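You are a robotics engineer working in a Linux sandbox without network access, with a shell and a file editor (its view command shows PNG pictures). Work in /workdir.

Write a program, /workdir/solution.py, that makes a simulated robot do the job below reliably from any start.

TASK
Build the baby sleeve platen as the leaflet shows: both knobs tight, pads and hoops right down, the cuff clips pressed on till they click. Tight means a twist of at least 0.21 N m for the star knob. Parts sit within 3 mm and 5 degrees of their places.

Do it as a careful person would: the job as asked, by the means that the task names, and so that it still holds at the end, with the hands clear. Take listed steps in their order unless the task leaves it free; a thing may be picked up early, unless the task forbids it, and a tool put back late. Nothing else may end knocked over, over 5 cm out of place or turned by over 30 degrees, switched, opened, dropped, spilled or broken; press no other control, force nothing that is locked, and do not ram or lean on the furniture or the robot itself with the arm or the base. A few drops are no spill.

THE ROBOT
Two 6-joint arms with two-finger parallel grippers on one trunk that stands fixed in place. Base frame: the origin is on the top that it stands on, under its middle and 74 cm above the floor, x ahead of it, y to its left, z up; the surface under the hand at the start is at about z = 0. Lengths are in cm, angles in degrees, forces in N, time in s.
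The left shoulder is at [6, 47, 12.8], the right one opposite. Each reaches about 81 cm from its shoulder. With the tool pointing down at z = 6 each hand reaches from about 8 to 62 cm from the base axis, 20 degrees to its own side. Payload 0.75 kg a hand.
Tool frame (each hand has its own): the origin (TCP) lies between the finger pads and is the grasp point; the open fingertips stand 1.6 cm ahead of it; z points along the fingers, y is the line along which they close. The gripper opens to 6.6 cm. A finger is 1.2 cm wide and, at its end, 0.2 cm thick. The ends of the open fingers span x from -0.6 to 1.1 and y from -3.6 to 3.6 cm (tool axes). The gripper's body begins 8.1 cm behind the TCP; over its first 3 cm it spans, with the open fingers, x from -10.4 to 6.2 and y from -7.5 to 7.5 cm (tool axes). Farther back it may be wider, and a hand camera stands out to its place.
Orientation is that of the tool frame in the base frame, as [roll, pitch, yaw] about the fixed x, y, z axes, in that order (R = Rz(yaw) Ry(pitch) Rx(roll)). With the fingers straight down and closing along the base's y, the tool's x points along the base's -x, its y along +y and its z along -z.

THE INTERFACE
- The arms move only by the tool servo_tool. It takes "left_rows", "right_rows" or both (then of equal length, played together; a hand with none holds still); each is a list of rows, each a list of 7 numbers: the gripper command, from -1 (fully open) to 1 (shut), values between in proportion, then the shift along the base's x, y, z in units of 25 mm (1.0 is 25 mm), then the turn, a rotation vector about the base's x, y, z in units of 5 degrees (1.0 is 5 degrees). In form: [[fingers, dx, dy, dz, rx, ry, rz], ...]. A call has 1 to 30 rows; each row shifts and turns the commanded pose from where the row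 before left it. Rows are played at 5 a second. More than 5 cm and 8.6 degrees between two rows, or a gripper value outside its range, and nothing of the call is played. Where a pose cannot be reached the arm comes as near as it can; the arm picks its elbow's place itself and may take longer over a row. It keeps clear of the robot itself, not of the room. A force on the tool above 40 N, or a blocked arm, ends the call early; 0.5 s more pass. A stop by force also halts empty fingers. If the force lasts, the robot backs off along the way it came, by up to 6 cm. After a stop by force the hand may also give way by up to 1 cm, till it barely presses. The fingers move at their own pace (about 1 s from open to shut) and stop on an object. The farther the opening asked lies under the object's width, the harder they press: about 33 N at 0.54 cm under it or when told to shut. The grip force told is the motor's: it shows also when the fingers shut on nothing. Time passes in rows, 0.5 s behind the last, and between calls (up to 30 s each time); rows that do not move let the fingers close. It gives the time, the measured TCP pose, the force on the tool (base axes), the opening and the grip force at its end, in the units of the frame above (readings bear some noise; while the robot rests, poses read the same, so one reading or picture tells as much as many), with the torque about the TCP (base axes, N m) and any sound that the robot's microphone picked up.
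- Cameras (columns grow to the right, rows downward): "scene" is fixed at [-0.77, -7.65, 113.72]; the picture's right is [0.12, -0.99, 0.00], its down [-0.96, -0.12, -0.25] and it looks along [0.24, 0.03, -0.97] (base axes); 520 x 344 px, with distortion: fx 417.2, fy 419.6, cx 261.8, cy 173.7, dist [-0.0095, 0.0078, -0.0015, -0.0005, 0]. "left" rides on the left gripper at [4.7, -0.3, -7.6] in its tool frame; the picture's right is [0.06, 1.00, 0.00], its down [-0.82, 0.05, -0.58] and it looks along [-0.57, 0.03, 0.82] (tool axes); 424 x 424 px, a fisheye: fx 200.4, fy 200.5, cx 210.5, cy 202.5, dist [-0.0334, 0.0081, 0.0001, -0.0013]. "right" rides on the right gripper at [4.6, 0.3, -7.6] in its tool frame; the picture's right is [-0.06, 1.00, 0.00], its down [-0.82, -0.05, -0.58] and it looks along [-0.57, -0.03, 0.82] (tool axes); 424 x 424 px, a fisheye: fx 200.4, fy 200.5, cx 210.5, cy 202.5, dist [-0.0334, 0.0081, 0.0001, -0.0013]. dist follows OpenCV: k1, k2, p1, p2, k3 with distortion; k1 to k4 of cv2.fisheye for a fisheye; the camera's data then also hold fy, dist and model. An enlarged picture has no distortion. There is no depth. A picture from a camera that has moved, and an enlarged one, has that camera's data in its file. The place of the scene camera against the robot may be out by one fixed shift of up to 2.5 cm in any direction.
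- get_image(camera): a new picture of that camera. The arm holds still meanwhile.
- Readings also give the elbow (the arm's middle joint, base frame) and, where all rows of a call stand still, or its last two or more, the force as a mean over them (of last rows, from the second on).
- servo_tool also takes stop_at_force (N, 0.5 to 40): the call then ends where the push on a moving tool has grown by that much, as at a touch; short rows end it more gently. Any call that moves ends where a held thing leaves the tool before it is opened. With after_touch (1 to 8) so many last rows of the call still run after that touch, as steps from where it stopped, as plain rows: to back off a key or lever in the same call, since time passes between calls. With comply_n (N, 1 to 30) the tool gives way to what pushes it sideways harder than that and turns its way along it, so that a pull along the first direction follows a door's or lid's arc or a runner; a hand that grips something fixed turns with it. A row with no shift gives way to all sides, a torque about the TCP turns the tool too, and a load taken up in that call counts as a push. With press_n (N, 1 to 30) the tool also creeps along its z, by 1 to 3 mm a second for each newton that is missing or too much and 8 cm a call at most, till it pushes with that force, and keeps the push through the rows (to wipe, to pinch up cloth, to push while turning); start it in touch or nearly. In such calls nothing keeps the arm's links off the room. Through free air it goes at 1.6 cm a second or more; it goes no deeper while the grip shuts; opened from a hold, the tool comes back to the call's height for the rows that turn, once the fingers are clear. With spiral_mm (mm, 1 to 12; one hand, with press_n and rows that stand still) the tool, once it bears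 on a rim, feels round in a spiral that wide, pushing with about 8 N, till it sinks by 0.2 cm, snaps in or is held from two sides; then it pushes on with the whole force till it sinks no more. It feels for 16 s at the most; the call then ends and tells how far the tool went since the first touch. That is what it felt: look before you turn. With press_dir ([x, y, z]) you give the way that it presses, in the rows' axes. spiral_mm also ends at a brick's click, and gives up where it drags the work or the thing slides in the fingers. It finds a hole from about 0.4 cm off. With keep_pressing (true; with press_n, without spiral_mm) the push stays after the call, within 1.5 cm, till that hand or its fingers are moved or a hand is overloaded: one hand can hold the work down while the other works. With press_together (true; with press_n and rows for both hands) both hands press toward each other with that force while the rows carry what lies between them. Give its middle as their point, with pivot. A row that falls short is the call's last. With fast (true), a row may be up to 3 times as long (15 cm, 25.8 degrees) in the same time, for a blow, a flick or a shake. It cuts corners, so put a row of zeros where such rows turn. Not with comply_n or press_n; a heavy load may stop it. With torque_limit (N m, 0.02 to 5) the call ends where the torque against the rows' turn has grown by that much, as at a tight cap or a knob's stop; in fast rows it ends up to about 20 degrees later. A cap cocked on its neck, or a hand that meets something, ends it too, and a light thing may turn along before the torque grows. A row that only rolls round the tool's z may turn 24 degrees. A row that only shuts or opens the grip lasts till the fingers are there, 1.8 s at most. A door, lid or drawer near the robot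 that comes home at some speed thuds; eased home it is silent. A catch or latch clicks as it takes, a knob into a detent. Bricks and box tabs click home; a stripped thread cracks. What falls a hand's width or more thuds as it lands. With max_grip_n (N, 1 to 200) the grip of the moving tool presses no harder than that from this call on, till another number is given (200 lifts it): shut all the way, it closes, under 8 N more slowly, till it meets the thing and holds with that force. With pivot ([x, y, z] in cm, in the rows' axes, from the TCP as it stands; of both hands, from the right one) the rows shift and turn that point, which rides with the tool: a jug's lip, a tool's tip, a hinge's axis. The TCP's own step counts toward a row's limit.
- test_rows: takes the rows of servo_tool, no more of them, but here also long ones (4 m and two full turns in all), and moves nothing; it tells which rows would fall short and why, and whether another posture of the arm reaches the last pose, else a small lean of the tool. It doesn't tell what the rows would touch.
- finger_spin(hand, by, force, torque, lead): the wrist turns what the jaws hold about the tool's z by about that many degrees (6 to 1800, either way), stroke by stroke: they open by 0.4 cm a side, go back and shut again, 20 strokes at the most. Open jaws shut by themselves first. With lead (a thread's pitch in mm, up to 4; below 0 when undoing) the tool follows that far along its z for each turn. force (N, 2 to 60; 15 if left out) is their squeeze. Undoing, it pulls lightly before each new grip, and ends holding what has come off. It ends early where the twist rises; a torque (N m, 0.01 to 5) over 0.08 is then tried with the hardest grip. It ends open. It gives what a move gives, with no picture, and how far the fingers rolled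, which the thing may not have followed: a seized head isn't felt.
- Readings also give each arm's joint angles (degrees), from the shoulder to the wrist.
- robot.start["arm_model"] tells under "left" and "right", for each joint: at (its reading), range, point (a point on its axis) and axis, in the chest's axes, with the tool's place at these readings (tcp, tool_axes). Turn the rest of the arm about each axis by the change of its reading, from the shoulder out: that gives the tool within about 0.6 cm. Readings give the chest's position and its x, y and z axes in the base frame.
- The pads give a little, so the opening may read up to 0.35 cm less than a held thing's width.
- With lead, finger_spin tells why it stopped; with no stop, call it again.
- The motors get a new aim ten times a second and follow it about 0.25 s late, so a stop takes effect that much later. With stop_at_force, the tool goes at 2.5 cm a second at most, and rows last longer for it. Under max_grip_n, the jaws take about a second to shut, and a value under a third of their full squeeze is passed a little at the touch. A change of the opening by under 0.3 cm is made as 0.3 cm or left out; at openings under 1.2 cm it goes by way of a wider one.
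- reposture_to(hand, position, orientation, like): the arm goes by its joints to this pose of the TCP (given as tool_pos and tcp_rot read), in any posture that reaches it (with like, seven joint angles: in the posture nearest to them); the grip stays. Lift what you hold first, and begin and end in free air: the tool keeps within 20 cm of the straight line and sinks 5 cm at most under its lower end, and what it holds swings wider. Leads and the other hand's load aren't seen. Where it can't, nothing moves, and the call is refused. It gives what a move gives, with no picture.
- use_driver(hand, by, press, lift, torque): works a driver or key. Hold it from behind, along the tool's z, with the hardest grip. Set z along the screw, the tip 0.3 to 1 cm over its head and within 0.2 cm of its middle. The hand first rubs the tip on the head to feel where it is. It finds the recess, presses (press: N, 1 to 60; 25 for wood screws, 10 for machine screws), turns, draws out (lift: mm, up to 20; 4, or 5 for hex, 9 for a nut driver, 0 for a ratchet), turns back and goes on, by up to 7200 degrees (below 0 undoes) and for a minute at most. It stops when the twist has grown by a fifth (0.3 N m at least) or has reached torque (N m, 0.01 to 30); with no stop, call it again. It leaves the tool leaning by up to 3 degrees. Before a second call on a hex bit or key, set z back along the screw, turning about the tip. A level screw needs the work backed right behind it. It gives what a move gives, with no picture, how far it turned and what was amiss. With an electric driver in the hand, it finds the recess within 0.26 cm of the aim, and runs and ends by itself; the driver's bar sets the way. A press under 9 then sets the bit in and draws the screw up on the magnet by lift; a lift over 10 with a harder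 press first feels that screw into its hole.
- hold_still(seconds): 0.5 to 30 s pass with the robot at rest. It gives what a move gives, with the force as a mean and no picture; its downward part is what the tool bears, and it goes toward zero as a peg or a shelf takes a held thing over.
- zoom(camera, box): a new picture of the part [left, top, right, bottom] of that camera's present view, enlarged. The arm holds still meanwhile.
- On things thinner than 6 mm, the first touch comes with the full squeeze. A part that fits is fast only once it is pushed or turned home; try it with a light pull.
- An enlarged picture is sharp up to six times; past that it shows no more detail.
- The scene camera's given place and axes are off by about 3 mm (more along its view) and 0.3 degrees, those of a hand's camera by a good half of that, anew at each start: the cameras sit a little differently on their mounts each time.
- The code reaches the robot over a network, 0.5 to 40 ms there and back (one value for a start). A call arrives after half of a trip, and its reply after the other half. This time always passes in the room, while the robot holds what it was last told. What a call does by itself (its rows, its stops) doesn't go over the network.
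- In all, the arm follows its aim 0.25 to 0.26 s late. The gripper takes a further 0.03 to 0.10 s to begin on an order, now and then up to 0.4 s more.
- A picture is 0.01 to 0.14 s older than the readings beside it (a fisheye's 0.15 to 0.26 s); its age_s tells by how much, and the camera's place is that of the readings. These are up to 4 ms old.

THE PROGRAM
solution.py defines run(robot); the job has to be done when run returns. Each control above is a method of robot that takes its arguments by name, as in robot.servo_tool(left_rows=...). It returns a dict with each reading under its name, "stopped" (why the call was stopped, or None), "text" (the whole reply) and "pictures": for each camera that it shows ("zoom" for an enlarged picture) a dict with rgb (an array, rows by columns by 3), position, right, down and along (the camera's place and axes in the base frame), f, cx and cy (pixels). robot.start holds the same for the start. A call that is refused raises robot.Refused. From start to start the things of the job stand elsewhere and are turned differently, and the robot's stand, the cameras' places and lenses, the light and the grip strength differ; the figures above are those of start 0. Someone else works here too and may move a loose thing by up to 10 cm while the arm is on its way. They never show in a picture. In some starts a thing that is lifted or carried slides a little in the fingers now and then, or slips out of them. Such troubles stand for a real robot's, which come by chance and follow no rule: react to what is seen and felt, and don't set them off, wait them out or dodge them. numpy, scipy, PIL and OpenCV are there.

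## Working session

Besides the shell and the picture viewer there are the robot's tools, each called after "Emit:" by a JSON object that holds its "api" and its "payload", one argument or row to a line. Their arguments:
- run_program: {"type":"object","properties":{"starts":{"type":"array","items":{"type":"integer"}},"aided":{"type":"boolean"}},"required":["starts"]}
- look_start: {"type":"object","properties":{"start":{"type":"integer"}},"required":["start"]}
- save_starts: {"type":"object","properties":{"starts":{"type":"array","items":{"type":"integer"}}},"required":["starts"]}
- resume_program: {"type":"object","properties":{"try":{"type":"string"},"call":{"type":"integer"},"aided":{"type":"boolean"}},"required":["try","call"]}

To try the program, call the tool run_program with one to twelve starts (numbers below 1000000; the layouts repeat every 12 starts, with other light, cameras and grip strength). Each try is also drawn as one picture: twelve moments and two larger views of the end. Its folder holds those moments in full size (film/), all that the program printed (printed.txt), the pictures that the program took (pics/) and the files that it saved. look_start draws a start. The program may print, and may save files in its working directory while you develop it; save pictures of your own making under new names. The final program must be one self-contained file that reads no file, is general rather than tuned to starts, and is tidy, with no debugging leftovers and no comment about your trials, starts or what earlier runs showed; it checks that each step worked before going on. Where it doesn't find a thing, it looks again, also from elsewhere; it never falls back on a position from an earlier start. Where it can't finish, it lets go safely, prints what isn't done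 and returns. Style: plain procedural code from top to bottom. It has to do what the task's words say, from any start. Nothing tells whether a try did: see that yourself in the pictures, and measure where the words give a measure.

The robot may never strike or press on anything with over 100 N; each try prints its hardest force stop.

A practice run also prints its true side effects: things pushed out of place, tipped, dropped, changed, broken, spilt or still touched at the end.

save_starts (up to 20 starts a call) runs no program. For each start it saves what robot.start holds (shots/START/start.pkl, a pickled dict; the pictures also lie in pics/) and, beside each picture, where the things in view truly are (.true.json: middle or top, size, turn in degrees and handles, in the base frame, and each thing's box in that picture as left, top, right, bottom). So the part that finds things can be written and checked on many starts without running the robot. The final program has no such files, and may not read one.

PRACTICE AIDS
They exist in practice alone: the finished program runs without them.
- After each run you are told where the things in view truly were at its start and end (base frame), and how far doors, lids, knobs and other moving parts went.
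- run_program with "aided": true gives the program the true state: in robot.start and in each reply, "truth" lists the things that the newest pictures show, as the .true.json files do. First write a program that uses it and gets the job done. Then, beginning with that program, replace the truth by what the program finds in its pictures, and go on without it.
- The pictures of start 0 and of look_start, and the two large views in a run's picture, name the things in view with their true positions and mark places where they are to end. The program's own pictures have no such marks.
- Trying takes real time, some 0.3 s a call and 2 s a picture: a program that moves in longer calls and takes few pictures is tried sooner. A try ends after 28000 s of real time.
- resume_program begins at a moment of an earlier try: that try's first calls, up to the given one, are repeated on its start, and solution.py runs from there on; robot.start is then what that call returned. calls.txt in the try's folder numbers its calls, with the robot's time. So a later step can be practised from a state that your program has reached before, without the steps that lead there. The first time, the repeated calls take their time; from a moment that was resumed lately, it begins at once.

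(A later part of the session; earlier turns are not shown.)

```bash
cd /workdir && wc -l src/* && cat build.sh && ls dev runs && head -40 runs/028*/printed.txt | cut -c1-220
```

```text
   81 src/00_head.py
  172 src/10_shapes.py
  311 src/20_vision.py
  281 src/30_arm.py
  170 src/40_world.py
  303 src/50_look.py
  341 src/60_plan.py
  337 src/70_act.py
   81 src/80_job.py
 2077 total
#!/bin/bash
# build.sh devfile : dev build;  build.sh : final build
cd /workdir
if [ -n "$1" ]; then cat src/[0-9]*.py dev/hook.py "$@" > solution.py; else cat src/[0-9]*.py | grep -v '# dev$' > solution.py; fi
python3 -m py_compile solution.py && python3 -m pyflakes solution.py 2>/dev/null; wc -l solution.py
dev:
_all.py
b_knob.py
b_pad.py
b_pad2.py
baseT.pkl
bedT.pkl
bundle.py
c0.py
e1.py
e10.py
e11.py
e12.py
e13.py
e14.py
e15.py
e16.py
e2.py
e3.py
e4.py
e5.py
e6.py
e7.py
e8.py
ed.py
explib.py
g_base.py
g_fing.py
g_fing2.py
g_parts.py
geo0.py
gl.py
hook.py
k0.py
mark.py
ov0.py
ov1.py
p1.py
p2.py
p3.py
p4.py
sim.py
src_ctx3
src_ctx4
state.py
t1.py
t2.py
t3.py
t4.py
t_find.py
t_holes.py
t_k.py
t_stud0.png
t_stud1.png
t_wall.py
t_wall2.py
v.py
why.py
xl.py

runs:
002_start11
003_start11
004_start0
005_start0
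006_start0
007_start0
008_start0
009_start0
010_start9
011_start0
012_start0
012_start5
013_start0
014_start0
015_start0
016_start0
017_start1
017_start4
017_start9
018_start5
019_start5
020_start5
021_start5
022_start5
023_start5
024_start0
024_start1
025_start2
026_start2
027_start1
028_start1
-28.7   NOW ["left joints allow a turn about the tool's z of: [200.0, -140.0]"] ([-0.6, 2.2, 1.1], [-0.1, 0.04, 0.22], 2.74)
-26.6   NOW ["left joints allow a turn about the tool's z of: [200.0, -150.0]"] ([-0.4, 0.6, -0.5], [-0.04, -0.03, 0.11], 2.74)
-24.8   NOW ["left joints allow a turn about the tool's z of: [200.0, -150.0]"] ([0.2, -0.7, 2.1], [0.2, 0.04, 0.24], 2.74)
-22.8   NOW ["left joints allow a turn about the tool's z of: [190.0, -150.0]"] ([-0.1, 0.0, 0.3], [0.0, -0.05, 0.27], 2.74)
-20.9   NOW ["left joints allow a turn about the tool's z of: [190.0, -150.0]"] ([0.1, -0.6, 0.3], [0.01, -0.03, 0.31], 2.76)
-18.9   NOW ["left joints allow a turn about the tool's z of: [190.0, -150.0]"] ([-1.0, 0.0, 0.5], [0.02, -0.07, 0.35], 2.76)
-16.7   NOW ["left joints allow a turn about the tool's z of: [190.0, -160.0]"] ([1.5, -0.9, 0.6], [0.13, -0.07, 0.31], 2.74)
-14.9   NOW ["left joints allow a turn about the tool's z of: [190.0, -160.0]"] ([-0.4, -0.4, 0.7], [0.14, -0.01, 0.35], 2.74)
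-12.7   NOW ["left joints allow a turn about the tool's z of: [180.0, -160.0]"] ([0.0, -0.7, 0.6], [0.12, -0.11, 0.34], 2.74)
-10.8   NOW ["left joints allow a turn about the tool's z of: [180.0, -160.0]"] ([1.4, -3.0, 0.0], [0.12, 0.0, 0.28], 2.74)
-8.8   NOW ["left joints allow a turn about the tool's z of: [180.0, -160.0]"] ([0.9, -2.5, -0.1], [0.02, -0.13, 0.34], 2.74)
-6.9   NOW ["left joints allow a turn about the tool's z of: [180.0, -170.0]"] ([0.3, -2.8, 1.4], [0.21, -0.13, 0.36], 2.74)
-4.4   NOW ["left joints allow a turn about the tool's z of: [170.0, -170.0]"] ([0.6, -2.5, -0.4], [0.09, -0.11, 0.28], 2.74)
-2.5   NOW ["left joints allow a turn about the tool's z of: [170.0, -170.0]"] ([1.3, -2.5, 0.1], [0.03, -0.01, 0.19], 2.74)
-0.4   NOW ["left joints allow a turn about the tool's z of: [170.0, -170.0]"] ([0.9, -1.6, 0.4], [0.09, -0.02, 0.14], 2.74)
1.6   NOW ["left joints allow a turn about the tool's z of: [170.0, -170.0]"] ([0.7, -1.7, 0.5], [0.12, -0.02, 0.22], 2.74)
3.4   NOW ["left joints allow a turn about the tool's z of: [170.0, -180.0]"] ([-0.2, -1.0, 0.3], [0.05, 0.01, 0.33], 2.74)
5.3   NOW ["left joints allow a turn about the tool's z of: [160.0, -180.0]"] ([0.3, -0.5, 0.5], [0.14, -0.08, 0.31], 2.74)
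7.3   NOW ["left joints allow a turn about the tool's z of: [160.0, -180.0]"] ([-1.2, 1.6, 1.2], [0.05, -0.21, 0.33], 2.76)
9.6   NOW ["left joints allow a turn about the tool's z of: [160.0, -180.0]"] ([-0.3, 2.0, 0.4], [0.09, 0.06, 0.34], 2.76)
11.6   NOW ["left joints allow a turn about the tool's z of: [160.0, -180.0]"] ([-0.2, 0.2, 0.1], [0.05, -0.01, 0.35], 2.76)
13.5   NOW ["left joints allow a turn about the tool's z of: [160.0, -190.0]"] ([-1.3, 1.7, 3.6], [0.19, -0.16, 0.35], 2.76)
15.7   NOW ["left joints allow a turn about the tool's z of: [150.0, -190.0]"] ([-1.5, 2.5, 2.0], [0.05, -0.22, 0.17], 2.74)
17.9   NOW ["left joints allow a turn about the tool's z of: [150.0, -190.0]"] ([-1.4, 2.4, 3.1], [0.1, 0.0, 0.17], 2.74)
19.7   NOW ["left joints allow a turn about the tool's z of: [150.0, -190.0]"] ([-1.5, 4.2, 0.8], [0.05, -0.06, 0.19], 2.71)
  orient platen [ 0.17 -0.51 -0.04 -1.1  -1.17 -1.91] 0.65 608 sd [0.01 0.01 0.02 0.17 0.12 0.05]
    [rec 0 t=1127 cpu=1]
    surprise 16.0
  orient loose [-0.1   0.16  0.12 -0.23  0.65 -0.12] 0.87 186 sd [0.03 0.04 0.11 0.21 0.58 0.12]
    [rec 1 t=1127 cpu=1]
    surprise 2.2
  measure knob [-0.1  -0.12  0.03 -1.27 -0.12 36.17] 0.8 137
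    [rec 2 t=1127 cpu=1]
    [rec 3 t=1127 cpu=1]
  support 7 [-0.01  0.01 -0.02 -0.5   0.16  0.12] 0.69 685 [0.01 0.01 0.02 0.14 0.09 0.05]
    [rec 4 t=1127 cpu=1]
  support 1 [ 0.03 -0.05 -0.01 -0.02 -0.02 -0.48] 0.7 108 [0.02 0.03 0.03 0.21 0.19 0.16]
  state [[-0.14, 0.02, 0.06]] [ -1.4   0.3 -35.5]
  MARK 0 pad call 933
  plan pad [6.1 4.8 6.6 5.3]
```

```bash
cd /workdir && cat src/00_head.py src/10_shapes.py
```

```text
"""Build the baby sleeve platen.

The scene camera finds the parts; the hand cameras then measure every part, and the
place it goes to, by fitting its known edges.  Lengths are in cm, angles in degrees.
A pose is a 4 x 4 matrix; a part's own frame has its origin in the middle of its
underside, and x along its length.
"""
import functools
import itertools

import cv2
import numpy as np
from scipy.ndimage import gaussian_filter1d
from scipy.spatial.transform import Rotation


# ---------------------------------------------------------------- poses

def unit(v):
    return v / (np.linalg.norm(v, axis=-1, keepdims=True) + 1e-12)


def turn(vector):
    """Rotation matrix of a rotation vector in degrees."""
    return cv2.Rodrigues(np.radians(np.asarray(vector, float)))[0]


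def pose(x=0.0, y=0.0, z=0.0, yaw=0.0, pitch=0.0, roll=0.0):
    T = np.eye(4)
    T[:3, :3] = turn([0, 0, yaw]) @ turn([0, pitch, 0]) @ turn([roll, 0, 0])
    T[:3, 3] = x, y, z
    return T


def inv(T):
    S = np.eye(4)
    S[:3, :3] = T[:3, :3].T
    S[:3, 3] = -S[:3, :3] @ T[:3, 3]
    return S


def apply(T, points):
    return np.asarray(points, float) @ T[:3, :3].T + T[:3, 3]


def moved(T, step):
    """T shifted by step[:3] and turned about its own origin by step[3:] (base axes)."""
    S = T.copy()
    S[:3, :3] = turn(step[3:6]) @ T[:3, :3]
    S[:3, 3] += step[:3]
    return S


def raised(T, height):
    return moved(T, np.array([0, 0, height, 0, 0, 0.0]))


def gap(T, S):
    """The step that takes T to S."""
    angle = Rotation.from_matrix(S[:3, :3] @ T[:3, :3].T).as_rotvec(degrees=True)
    return np.r_[S[:3, 3] - T[:3, 3], angle]


def heading(T):
    return np.degrees(np.arctan2(T[1, 0], T[0, 0]))


def lean(T):
    return np.degrees(np.arccos(np.clip(T[2, 2], -1, 1)))


def size(v):
    return float(np.linalg.norm(v))


def spread(*deviations, axes=np.eye(4)):
    """Covariance of a step with these deviations along and about the axes of a pose."""
    scaled = np.kron(np.eye(2), axes[:3, :3]) * deviations
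    return scaled @ scaled.T


# ---------------------------------------------------------------- shapes
# An edge point is a row: place, tangent, the normals of its two faces, and its sort.
# OUTLINE points count only where the part ends against what lies behind it, FACE
# points whenever their first face is seen.  POST and DETAIL are the same two without
# a telling colour.

OUTLINE, FACE, POST, DETAIL = range(4)
UP, DOWN = (0, 0, 1), (0, 0, -1)


def line(a, b, face, other, sort, step=0.3):
    a, b = np.array(a, float), np.array(b, float)
    n = max(1, round(size(b - a) / step))
    along = (np.arange(n)[:, None] + 0.5) / n
    return np.hstack([a + (b - a) * along, np.tile([*unit(b - a), *face, *other, sort], (n, 1))])


def loop(corners, z, sort, face=UP, step=0.3, bevel=0.0):
    """Level edges through the corners, with the material on their left; bevel leans their first face outward."""
    edges = []
    for a, b in zip(corners, np.roll(corners, -1, 0)):
        side = unit(np.array([b[1] - a[1], a[0] - b[0], 0]))
        edges.append(line((*a, z), (*b, z), unit(face + bevel * side), side, sort, step))
    return np.vstack(edges)


def oblong(x0, x1, half, radius=0.0, radius_low=None):
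    """Corners of a rounded rectangle, anticlockwise."""
    low = radius if radius_low is None else radius_low
    corners = []
    for k, (x, y, r) in enumerate([(x1, half, radius), (x0, half, low), (x0, -half, low), (x1, -half, radius)]):
        middle = np.array([x - r * (1 if k in (0, 3) else -1), y - r * np.sign(y)])
        for a in np.radians(90 * k + np.linspace(0, 90, 5 if r else 1)):
            corners.append(middle + r * np.array([np.cos(a), np.sin(a)]))
    return np.array(corners)


def ring(x, y, radius, n=14):
    a = np.arange(n) * 2 * np.pi / n
    return np.c_[x + radius * np.cos(a), y + radius * np.sin(a)]


def circle(x, y, z, radius, sort=DETAIL, face=UP, n=14):
    return loop(ring(x, y, radius / np.cos(np.pi / n), n), z, sort, face, step=9)


def uprights(corners, z0, z1, sort=OUTLINE, step=0.3):
    sides = np.roll(corners, -1, 0) - corners
    normals = unit(np.c_[sides[:, 1], -sides[:, 0], np.zeros(len(sides))])
    return np.vstack([line((*c, z0), (*c, z1), n, m, sort, step)
                      for c, n, m in zip(corners, normals, np.roll(normals, 1, 0))])


def prism(corners, z0, z1):
    return np.vstack([loop(corners, z1, OUTLINE), loop(corners, z0, OUTLINE, DOWN), uprights(corners, z0, z1)])


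def block(x0, x1, y0, y1, z0, z1):
    """A convex solid as rows (normal, offset): inside is normal . p <= offset."""
    return np.c_[np.vstack([np.eye(3), -np.eye(3)]), [x1, y1, z1, -x0, -y0, -z0]]


def placed(solids, T, margin=0.0):
    normals = solids[..., :3] @ T[:3, :3].T
    return np.concatenate([normals, (solids[..., 3] + normals @ T[:3, 3] + margin)[..., None]], -1)


def distances(points, solids):
    """For each point, about how far it is from the nearest solid; negative inside one."""
    planes = np.reshape(solids, (-1, 4)).astype(np.float32)
    flat = np.reshape(points, (-1, 3)).astype(np.float32)
    beyond = (planes[:, :3] @ flat.T - planes[:, 3:]).reshape(-1, 6, len(flat))
    return beyond.max(1).min(0, initial=99).reshape(np.shape(points)[:-1])


def lattice(box, step):
    """Points that fill a box, its corners among them."""
    axes = [np.linspace(a, b, int(np.ceil((b - a) / step)) + 1) for a, b in np.reshape(box, (3, 2))]
    return np.array(list(itertools.product(*axes)))


def shape(colour, edges, boxes, rests=(), symmetry=1, solids=None):
    """A kind of part: its edges, the boxes that fill it, and the poses in which it can lie."""
    return dict(colour=colour, edges=np.vstack(edges), boxes=np.array(boxes, float), symmetry=symmetry,
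                solids=np.array(solids or [block(*box) for box in boxes]), rests=[pose(), *rests],
                hull=np.vstack([lattice(box, 2.7) for box in boxes]))


def star(radius):
    a = np.arange(40) * np.pi / 20
    return (radius + 0.1 * np.cos(5 * a))[:, None] * np.c_[np.cos(a), np.sin(a)]


def finger_corner(side, across, outer, back, opening):
    """A point on one of a finger's four long edges, so far back from its tip (tool frame)."""
    x = 0.855 + 0.236 * back if across > 0 else -0.132 - 0.254 * back
    y = 0.176 + 0.305 * back if outer > 0 else 0.044 * back
    return np.array([x, side * (opening / 2 + y), TIP - back])


def finger_edges(side):
    """Outline edges of the end of an open finger."""
    def at(across, outer, back):
        return finger_corner(side, across, outer, back, OPEN)
    flank = {1: unit(np.array([1, 0, 0.236])), -1: unit(np.array([-1, 0, 0.254]))}
    face = {1: unit(np.array([0, side, 0.305])), -1: unit(np.array([0, -side, -0.044]))}
    return np.vstack([*[line(at(a, b, 0), at(a, b, 3), flank[a], face[b], OUTLINE, 0.2) for a in flank for b in face],
                      line(at(1, -1, 0), at(-1, -1, 0), face[-1], UP, OUTLINE, 0.13)])


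def finger_solid(side, opening):
    planes = []
    for normal, corner in (((1, 0, 0.236), (1, 1)), ((-1, 0, 0.254), (-1, 1)), ((0, side, 0.305), (1, 1)),
                           ((0, -side, -0.044), (1, -1)), (UP, (1, 1))):
        normal = unit(np.array(normal, float))
        planes.append([*normal, normal @ finger_corner(side, *corner, 0, opening)])
    return np.array(planes + [[*DOWN, 7.5]])


TIP, OPEN = 1.6, 6.6                                          # fingertips ahead of the TCP; widest opening
SHEET = (0, -0.94, 0.34)                                      # the way the leaflet faces
PLATE, RISER, BED, RIM, BAR = 1.0, 3.0, 0.4, 1.6, 1.0         # heights
STUD_X, PIN_X, ROW_Y, STUD_TOP, PIN_TOP = 8.25, 1.95, 4.5, 6.42, 5.03
BED_HOLE, POCKET_X, PEG_X = 11.6, -4.4, 7.9                   # along a bed
ROWS = (ROW_Y, -ROW_Y)
PINS = [(x, y, top) for x, top in ((STUD_X, STUD_TOP), (PIN_X, PIN_TOP)) for y in ROWS]
BED_OUTLINE = np.vstack([[[13.1, -2.6], [13.1, 2.6], [4.31, 2.6]], oblong(-13.1, 4.3, 3.2, 0.52, 1.53), [[4.31, -2.6]]])

SHAPES = {
    'base': shape('blue', [loop(oblong(-10.75, 10.75, 7.5, 1.18), PLATE, FACE),
                           *[circle(x, y, top, 0.19) for x, y, top in PINS],
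                           *[circle(PIN_X, y, PIN_TOP - 0.16, 0.3) for y in ROWS],
                           *[uprights(ring(x, y, 0.31, 16), 2.0, top - 0.2, POST) for x, y, top in PINS]],
                  [(-10.75, 10.75, -7.5, 7.5, 0, PLATE),
                   *[(x - 0.2, x + 0.2, y - 0.2, y + 0.2, PLATE, top - 0.2) for x, y, top in PINS]]),
    'bed': shape('metal', [loop(BED_OUTLINE, BED, FACE), circle(BED_HOLE, 0, BED, 0.37), circle(5.3, 0, BED, 0.37),
                           circle(PEG_X, 1.8, RIM, 0.14), circle(PEG_X, -1.8, RIM, 0.14),
                           loop(oblong(-11.87, 3.07, 1.95, 0.91), RIM, DETAIL, step=0.5),
                           loop(oblong(-11.56, 2.77, 1.665, 0.64)[::-1], RIM, DETAIL, step=0.5)],
                 [(-13.1, 4.3, -3.2, 3.2, 0, BED), (4.3, 13.1, -2.6, 2.6, 0, BED), (-11.7, 2.9, -1.9, 1.9, BED, RIM),
                  (7.75, 8.05, 1.65, 1.95, BED, RIM), (7.75, 8.05, -1.95, -1.65, BED, RIM)]),
    'hoop': shape('metal', [loop(oblong(-8.4, 8.4, 2.9, 1.9), 1.3, FACE),
                            loop(oblong(-7.62, 7.62, 2.115, 1.06)[::-1], 1.15, FACE)],
                  [(-7, 7, 2.2, 2.9, 0, 1.3), (-7, 7, -2.9, -2.2, 0, 1.3),
                   (7.7, 8.4, -1.7, 1.7, 0, 1.3), (-8.4, -7.7, -1.7, 1.7, 0, 1.3)], symmetry=2),
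    'riser': shape('black', [prism(oblong(-9.5, 9.5, 1.4), 0, RISER), circle(8.0, 0, RISER, 0.37),
                             circle(1.7, 0, RISER, 0.37)], [(-9.5, 9.5, -1.4, 1.4, 0, RISER)]),
    'bar': shape('green', [loop(oblong(-6.2, 6.2, 1.19), BAR, FACE), *[circle(x, 0, BAR, 0.38) for x in ROWS]],
                 [(-6.2, 6.2, -1.2, 1.2, 0, BAR)], symmetry=2),
    'pad': shape('red', [loop(oblong(-7, 7, 1.49, 0.56), 0.9, FACE)], [(-7, 7, -1.5, 1.5, 0, 0.9)], symmetry=2),
    'knob': shape('red', [loop(star(1.225), 2.3, DETAIL), loop(star(1.395), 2.08, OUTLINE, bevel=0.8),
                          loop(star(1.395), 1.03, OUTLINE, DOWN), uprights(star(1.395), 1.03, 2.08, step=0.4),
                          circle(0, 0, 0, 0.75, POST, DOWN)],
                  [(-1, 1, -1, 1, 1.0, 2.25), (-0.55, 0.55, -0.55, 0.55, 0, 1.0)], symmetry=5,
                  solids=[placed(block(-1.2, 1.2, -0.5, 0.5, 1.05, 2.15), pose(yaw=yaw)) for yaw in (0, 45, 90, 135)]),
    'clip': shape('yellow', [prism(oblong(-0.8, 0.8, 2.6), 0, 1.6), prism(oblong(-0.38, 0.38, 1.23), 1.6, 2.78),
                             circle(0, 1.8, 0, 0.27, face=DOWN), circle(0, -1.8, 0, 0.27, face=DOWN)],
                  [(-0.8, 0.8, -2.6, 2.6, 0, 1.6), (-0.38, 0.38, -1.23, 1.23, 1.5, 2.78)],
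                  rests=[pose(-1.2, 0, 0.8, pitch=90)], symmetry=2),
    'leaflet': shape('metal', [line((-21, 0, 0), (21, 0, 0), SHEET, (0, -0.34, -0.94), FACE, 1.0),
                               *[line((x, 0, 0), (x, 9.65, 26.5), SHEET, (x / 21, 0, 0), FACE, 1.0) for x in (21, -21)]],
                     [(-21, 21, 0, 3, -0.2, -0.1)],
                     solids=[np.vstack([block(-21, 21, 0, 20, 0, 26.5)[[0, 1, 2, 3, 5]], [*SHEET, 0]])]),
    'fingers': shape('black', [finger_edges(1), finger_edges(-1)], [(0, 0.1, 0, 0.1, -40, -39)]),
}


def corners(kind):
    """The eight corners of each of a part's boxes."""
    return np.array([list(itertools.product(box[:2], box[2:4], box[4:])) for box in SHAPES[kind]['boxes']])
```

```bash
cd /workdir && cat src/20_vision.py
```

```text
# ---------------------------------------------------------------- pictures

def project(pic, points):
    d = points - pic['position']
    x, y, z = d @ pic['right'], d @ pic['down'], d @ pic['along']
    k = pic.get('dist')
    if pic.get('model') == 'fisheye':
        r = np.hypot(x, y) + 1e-9
        t = np.arctan2(r, z)
        scale = t * (1 + k[0] * t ** 2 + k[1] * t ** 4 + k[2] * t ** 6 + k[3] * t ** 8) / r
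        x, y = x * scale, y * scale
    else:
        z = np.maximum(z, 1e-3)
        x, y = x / z, y / z
        if k is not None:
            r2 = np.minimum(x * x + y * y, 2.0)
            scale = 1 + k[0] * r2 + k[1] * r2 ** 2 + k[4] * r2 ** 3
            x, y = (x * scale + 2 * k[2] * x * y + k[3] * (r2 + 2 * x * x),
                    y * scale + 2 * k[3] * x * y + k[2] * (r2 + 2 * y * y))
    return np.stack([pic['cx'] + pic['f'] * x, pic['cy'] + pic.get('fy', pic['f']) * y], -1) - 0.5


def in_view(pic, uv, margin=2.0):
    height, width = pic['rgb'].shape[:2]
    u, v = uv[..., 0], uv[..., 1]
    seen = (u > margin) & (u < width - 1 - margin) & (v > margin) & (v < height - 1 - margin)
    if pic.get('model') == 'fisheye':
        seen &= np.hypot(u - pic['cx'], v - pic['cy']) < 0.495 * width - margin
    return seen


def hidden(eye, points, solids):
    """Which points lie behind one of the solids, seen from the eye."""
    if not len(solids) or not len(points):
        return np.zeros(len(points), bool)
    normals = solids[..., :3].reshape(-1, 3)
    room = (solids[..., 3].ravel() - normals @ eye)[None]
    rate = (points - eye) @ normals.T
    rate[np.abs(rate) < 1e-9] = 1e-9
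    at = room / rate
    shape = (len(points),) + solids.shape[:2]
    enter = np.where(rate < 0, at, -9.0).reshape(shape).max(2)
    leave = np.where(rate > 0, at, 9.0).reshape(shape).min(2)
    return (np.maximum(enter, 0) < np.minimum(leave, 1)).any(1)


def table_colour(rgb):
    """Median colour of the teal top in a picture, or None."""
    f = rgb.reshape(-1, 3)[::7].astype(np.float32) + 1
    r, g, b = f.T
    teal = (g > 1.25 * r) & (b > 1.15 * r) & (b < 1.2 * g) & (b > 0.8 * g) & (g > 50)
    return np.median(f[teal], 0) if teal.sum() > 150 else None


def ramp(value, zero, one):
    return np.clip((value - zero) / (one - zero), 0, 1)


def likeness(rgb, colour):
    """How much white-balanced pixels look like the named colour, 0 to 1."""
    logs = np.log(np.maximum(rgb, 0) + 4)
    a, b = logs[..., 0] - logs[..., 1], logs[..., 2] - logs[..., 1]
    if colour == 'blue':
        return ramp(b, 0.12, 0.28) * ramp(a, 0.2, 0.0)
    if colour == 'red':
        return ramp(a, 0.25, 0.55)
    if colour == 'green':
        return ramp(b, -0.18, -0.38) * ramp(a, -0.15, -0.3)
    if colour == 'yellow':
        return ramp(b, -0.45, -0.85) * ramp(a, -0.3, -0.12) * ramp(a, 0.6, 0.4)
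    if colour == 'teal':
        return ramp(a, -0.2, -0.33) * ramp(np.abs(b), 0.28, 0.15)
    neutral = ramp(a, -0.32, -0.15) * ramp(a, 0.4, 0.22) * ramp(np.abs(b), 0.36, 0.22)
    if colour == 'black':
        return np.maximum(neutral * np.maximum(ramp(rgb[..., 1], 105, 80), 0.6 * ramp(rgb[..., 1], 200, 160)), ramp(rgb.max(-1), 65, 50))
    return neutral * ramp(rgb[..., 1], 62, 85)


def balanced(pic, gains, robot=()):
    """The picture with a white-balanced copy of its pixels, and the robot's solids in its way."""
    return dict(pic, img=(pic['rgb'] * gains).astype(np.float32), robot=np.reshape(robot, (-1, 6, 4)))


def white_gains(rgb):
    table = table_colour(rgb)
    return np.ones(3) if table is None else np.array([0.64, 1.0, 1.0]) * table[1] / table


def sample(img, uv):
    uv = uv.astype(np.float32)
    return cv2.remap(img, uv[..., 0], uv[..., 1], cv2.INTER_LINEAR, borderMode=cv2.BORDER_REPLICATE)


# ---------------------------------------------------------------- edge fitting

def seen_edges(pic, edges, T, solids):
    """Indices, places, pixels and outward picture normals of the edge points in view."""
    R = T[:3, :3]
    points = apply(T, edges[:, :3])
    to_eye = unit(pic['position'] - points)
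    first = np.sum(to_eye * (edges[:, 6:9] @ R.T), 1)
    second = np.sum(to_eye * (edges[:, 9:12] @ R.T), 1)
    uv = project(pic, points)
    seen = np.where(edges[:, 12] % 2 == OUTLINE, (first > 0) != (second > 0), first > 0.15)
    seen &= (to_eye @ pic['along'] < -0.3) & in_view(pic, uv, 4)
    index = np.nonzero(seen)[0]
    index = index[~hidden(pic['position'], points[index], solids)]
    points, uv = points[index], uv[index]
    tangent = unit(project(pic, points + 0.01 * edges[index, 3:6] @ R.T) - uv)
    normal = np.c_[-tangent[:, 1], tangent[:, 0]]
    away = edges[index, 9:12] + edges[index, 6:9] * (edges[index, 12:13] % 2 == OUTLINE)
    outward = project(pic, points + 0.01 * away @ R.T) - uv
    normal *= np.where(np.sum(outward * normal, 1) < 0, -1, 1)[:, None]
    return index, points, uv, normal


def match_edges(pic, edges, colour, T, solids, reach):
    """Search across each visible edge point for the picture's edge, within reach (cm).

    Gives the points' indices, the pixels found, the normals, the pixels per cm, and
    a mask of the points that found an edge."""
    index, points, uv, normal = seen_edges(pic, edges, T, solids)
    if not len(index):
        return index, uv, normal, np.zeros(0), np.zeros(0, bool)
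    d = points - pic['position']
    scale = pic['f'] / (np.linalg.norm(d, axis=1) if pic.get('model') == 'fisheye' else d @ pic['along'])
    span = np.clip(reach * scale, 1.5, 45)[:, None]
    pitch = 0.5 if span.max() < 10 else 1.0
    offsets = np.arange(-np.ceil(span.max()) - 4, np.ceil(span.max()) + 4.1, pitch)
    across = uv[:, None] + offsets[None, :, None] * normal[:, None]
    tangent = np.c_[normal[:, 1], -normal[:, 0]][:, None]
    profile = sum(sample(pic['img'], across + k * tangent) for k in (-1.3, 0, 1.3)) / 3
    slope = np.linalg.norm(gaussian_filter1d(profile, 0.8 / pitch, axis=1, order=1, mode='nearest'), axis=2) / pitch
    own = likeness(profile, colour)
    lit = own * profile.sum(2)
    lit *= own.max(1, keepdims=True) / (lit.max(1, keepdims=True) + 1e-6)       # a top face is brighter than its sides
    own = np.where(edges[index, 12:13] == FACE, lit, own)
    inside, outside = np.roll(own, int(2.5 / pitch), 1), np.roll(own, -int(2.5 / pitch), 1)
    fitting = inside * (1.25 - outside)
    weight = np.where(edges[index, 12:13] >= POST, 0.8, fitting)
    peak = (slope >= np.roll(slope, 1, 1)) & (slope > np.roll(slope, -1, 1)) & (np.abs(offsets) <= span)
    score = np.where(peak & (slope > 2.0), np.sqrt(slope), 0) * weight * np.exp(-0.6 * (offsets / span) ** 2)
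    best = np.clip(score.argmax(1), 1, len(offsets) - 2)
    rows = np.arange(len(index))
    before, top, after = (slope[rows, best + k] for k in (-1, 0, 1))
    found = offsets[best] + pitch * np.clip(0.5 * (before - after) / np.minimum(before - 2 * top + after, -1e-6), -1, 1)
    return index, uv + found[:, None] * normal, normal, scale, score[rows, best] > 0.35


def edge_rows(pic, points, found, normal, origin):
    """Residuals (pixels) and their change with a step of the body about the origin."""
    uv = project(pic, points)
    slope = np.stack([np.sum((project(pic, points + 0.001 * e) - uv) * normal, 1) for e in np.eye(3)], 1) / 0.001
    return np.sum((found - uv) * normal, 1), np.hstack([slope, np.radians(np.cross(points - origin, slope))])


def fit_pose(pics, shapes, start, doubt, blockers, reaches):
    """Pose of a rigid group of shapes, given as (kind, pose within the group), near start with this covariance.

    Gives the pose, its covariance, and the share and the number of the visible edge
    points that agree with it."""
    stiff = np.linalg.inv(doubt)
    blockers = np.reshape(blockers, (-1, 6, 4))
    T, info, share, count = start.copy(), stiff, 0.0, 0
    for reach in reaches:
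        own = [placed(SHAPES[kind]['solids'], T @ S, -0.03) for kind, S in shapes]
        matches, visible = [], 0
        for pic, (kind, S) in itertools.product(pics, shapes):
            edges, solids = SHAPES[kind]['edges'], np.concatenate([pic['robot'], blockers, *own])
            index, found, normal, scale, ok = match_edges(pic, edges, SHAPES[kind]['colour'], T @ S, solids, reach)
            visible += len(index)
            if ok.any():
                matches.append((pic, apply(S, edges[index[ok], :3]), found[ok], normal[ok], scale[ok]))
        if not matches:
            return T, np.linalg.inv(stiff), 0.0, 0
        scale = np.concatenate([m[4] for m in matches])
        noise = np.hypot(0.25, 0.008 * scale)
        for tighten in (0.5, 0.3, 0.2, 0.12):
            parts = [edge_rows(pic, apply(T, p), found, normal, T[:3, 3]) for pic, p, found, normal, _ in matches]
            miss, rows = (np.concatenate(x) for x in zip(*parts))
            width = np.maximum(1.5 * noise, tighten * reach * scale)
            weight = 1 / (1 + (miss / width) ** 2) ** 2 / np.maximum(noise, width / 3) ** 2 / 9
            info = stiff + rows.T @ (rows * weight[:, None])
            T = moved(T, np.linalg.solve(info, rows.T @ (weight * miss) + stiff @ gap(T, start)))
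        count = int(np.sum(np.abs(miss) < np.hypot(0.8, 0.035 * scale)))
        share = count / max(visible, 1)
    return T, np.linalg.inv(info), share, count


# ---------------------------------------------------------------- finding things

GRID = 0.3      # cell size of the views from above


def middle(kind):
    points = corners(kind).reshape(-1, 3)
    return (points.min(0) + points.max(0)) / 2


def alike(kind, T):
    """The poses in which a part looks just as it does at T."""
    count = SHAPES[kind]['symmetry']
    return [T @ pose(yaw=360 * k / count) for k in range(count)]


def laid(kind, T):
    """The nearest pose in which the part lies on the table."""
    rests = [rest @ pose(yaw=180 * k) for rest in SHAPES[kind]['rests'] for k in range(min(SHAPES[kind]['symmetry'], 2))]
    rest = max(rests, key=lambda R: round(R[2, :3] @ T[2, :3], 6))
    M = T[:3, :3] @ rest[:3, :3].T
    S = pose(yaw=np.degrees(np.arctan2(M[1, 0] - M[0, 1], M[0, 0] + M[1, 1]))) @ rest
    S[:2, 3] += (apply(T, middle(kind)) - apply(S, middle(kind)))[:2]
    return S


def settled(kind, T):
    """The pose of a part that is seen at T: on the table, unless it clearly lies on something."""
    S = laid(kind, T)
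    return S if abs(apply(T, middle(kind)) - apply(S, middle(kind)))[2] < 0.45 and size(gap(S, T)[3:]) < 5 else T


def top_view(pics, low, high, height):
    """Colours of a level plane on a grid from low to high (nan where no picture shows it), and the grid."""
    x, y = np.meshgrid(*(np.arange(a, b, GRID) for a, b in zip(low, high)), indexing='ij')
    points = np.stack([x, y, np.full_like(x, height)], -1)
    view = np.full(points.shape, np.nan, np.float32)
    for pic in pics:
        uv = project(pic, points)
        seen = in_view(pic, uv) & ((points - pic['position']) @ pic['along'] > 1)
        view[seen] = sample(pic['img'], uv)[seen]
    return view, points


def shadow(pic, grid, solids):
    """Which points of a grid the solids hide."""
    coarse = grid[::2, ::2]
    mask = hidden(pic['position'], coarse.reshape(-1, 3), solids).reshape(coarse.shape[:2])
    return mask.repeat(2, 0).repeat(2, 1)[:grid.shape[0], :grid.shape[1]]


def in_sight(pic, kind, T, blockers):
    """The share of a part that a picture shows."""
    points = apply(T, SHAPES[kind]['hull'])
    seen = in_view(pic, project(pic, points)) & ((points - pic['position']) @ pic['along'] > 1)
    return np.mean(seen & ~hidden(pic['position'], points, np.concatenate([pic['robot'], placed(blockers, pose(), -0.1)])))


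def stencil(kind, T):
    """Weights for the part's footprint and for a band of ground round it, centred on the origin."""
    outline = apply(T, corners(kind))[..., :2] / GRID
    half = np.ceil(np.abs(outline).max((0, 1)) + 2.2 / GRID).astype(int)
    inside = np.zeros(2 * half + 1, np.uint8)
    for box in outline:
        cv2.fillConvexPoly(inside, cv2.convexHull(np.round((box + half)[:, ::-1] * 16).astype(np.int32)), 1, shift=4)
    away = cv2.distanceTransform(1 - inside, cv2.DIST_L2, 3) * GRID
    return [(mask / mask.sum()).astype(np.float32) for mask in (inside, (away > 0.7) & (away < 2.0))]


def likely_poses(pics, kind, low, high, taken, count):
    """Poses on the table at which the colours suit the part, best first; taken are other things' solids."""
    shape, height = SHAPES[kind], SHAPES[kind]['boxes'][0, 4:].mean()
    view, points = top_view(pics, low, high, height)
    unknown = ~np.isfinite(view[..., 0]) | shadow(pics[0], points, pics[0]['robot'])
    other = shadow(pics[0], points, taken)
    view = np.nan_to_num(view)
    ground = np.maximum(likeness(view, 'teal'), other)
    maps = [np.where(unknown, 0.4, m).astype(np.float32) for m in (likeness(view, shape['colour']) * ~other, ground)]
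    step = np.clip(60 / np.abs(shape['boxes']).max(), 4, 18)
    turns = [pose(yaw=yaw) @ rest for rest in shape['rests'] for yaw in np.arange(0, 360 / shape['symmetry'], step)]
    best, which = np.zeros(other.shape, np.float32), np.zeros(other.shape, int)
    for k, T in enumerate(turns):
        score = np.prod([cv2.filter2D(m, -1, w, borderType=cv2.BORDER_REPLICATE) for m, w in zip(maps, stencil(kind, T))], 0)
        which[score > best] = k
        best = np.maximum(best, score)
    found = []
    while len(found) < count and best.max() > (0.18 if kind in ('base', 'leaflet') else 0.27):
        i, j = np.unravel_index(best.argmax(), best.shape)
        found.append(pose(*points[i, j, :2]) @ turns[which[i, j]])
        cv2.circle(best, (int(j), int(i)), int(max(2.5, 0.5 * np.abs(shape['boxes']).max()) / GRID), 0, -1)
    return found


def variants(kind, T):
    """Poses that look much like T from above."""
    if kind == 'knob':
        return [T @ pose(yaw=yaw) for yaw in (0, 24, 48)]
    centre, facing = apply(T, middle(kind)), heading(T @ pose(yaw=90)) - 90
    poses = [pose(yaw=facing + yaw) @ rest for rest in SHAPES[kind]['rests'] for yaw in (0, 180)]
    return [pose(*(centre - apply(S, middle(kind)))[:2]) @ S for S in poses]


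def overlap(kind, T, solids):
    """Whether a part at T would lie well inside any of the solids."""
    return len(solids) > 0 and distances(apply(T, SHAPES[kind]['hull']), solids).min() < -0.25


def find(pics, kind, low, high, taken, count, doubt):
    """Poses of up to count parts of a kind that lie on the table between low and high, best first."""
    fits = []
    for T in likely_poses(pics, kind, low, high, taken, count + 2):
        tries = [fit_pose(pics, [(kind, pose())], S, doubt, taken, (1.2, 0.6, 0.3, 0.15, 0.1)) for S in variants(kind, T)]
        T, _, share, number = max(tries, key=lambda fit: fit[2])
        shown = in_sight(pics[0], kind, T, taken)
        print('  find', kind, apply(T, middle(kind)).round(1), round(heading(T)), round(share, 2), number, round(shown, 2))  # dev
        if share > (0.5 if kind == 'leaflet' else 0.65) and number > 20 and shown > 0.6:
            fits.append((share, T))
    found = []
    for _, T in sorted(fits, key=lambda fit: -fit[0]):
        if not any(overlap(kind, T, placed(SHAPES[kind]['solids'], S, 0.4)) for S in found):
            found.append(T)
    return found[:count]
```

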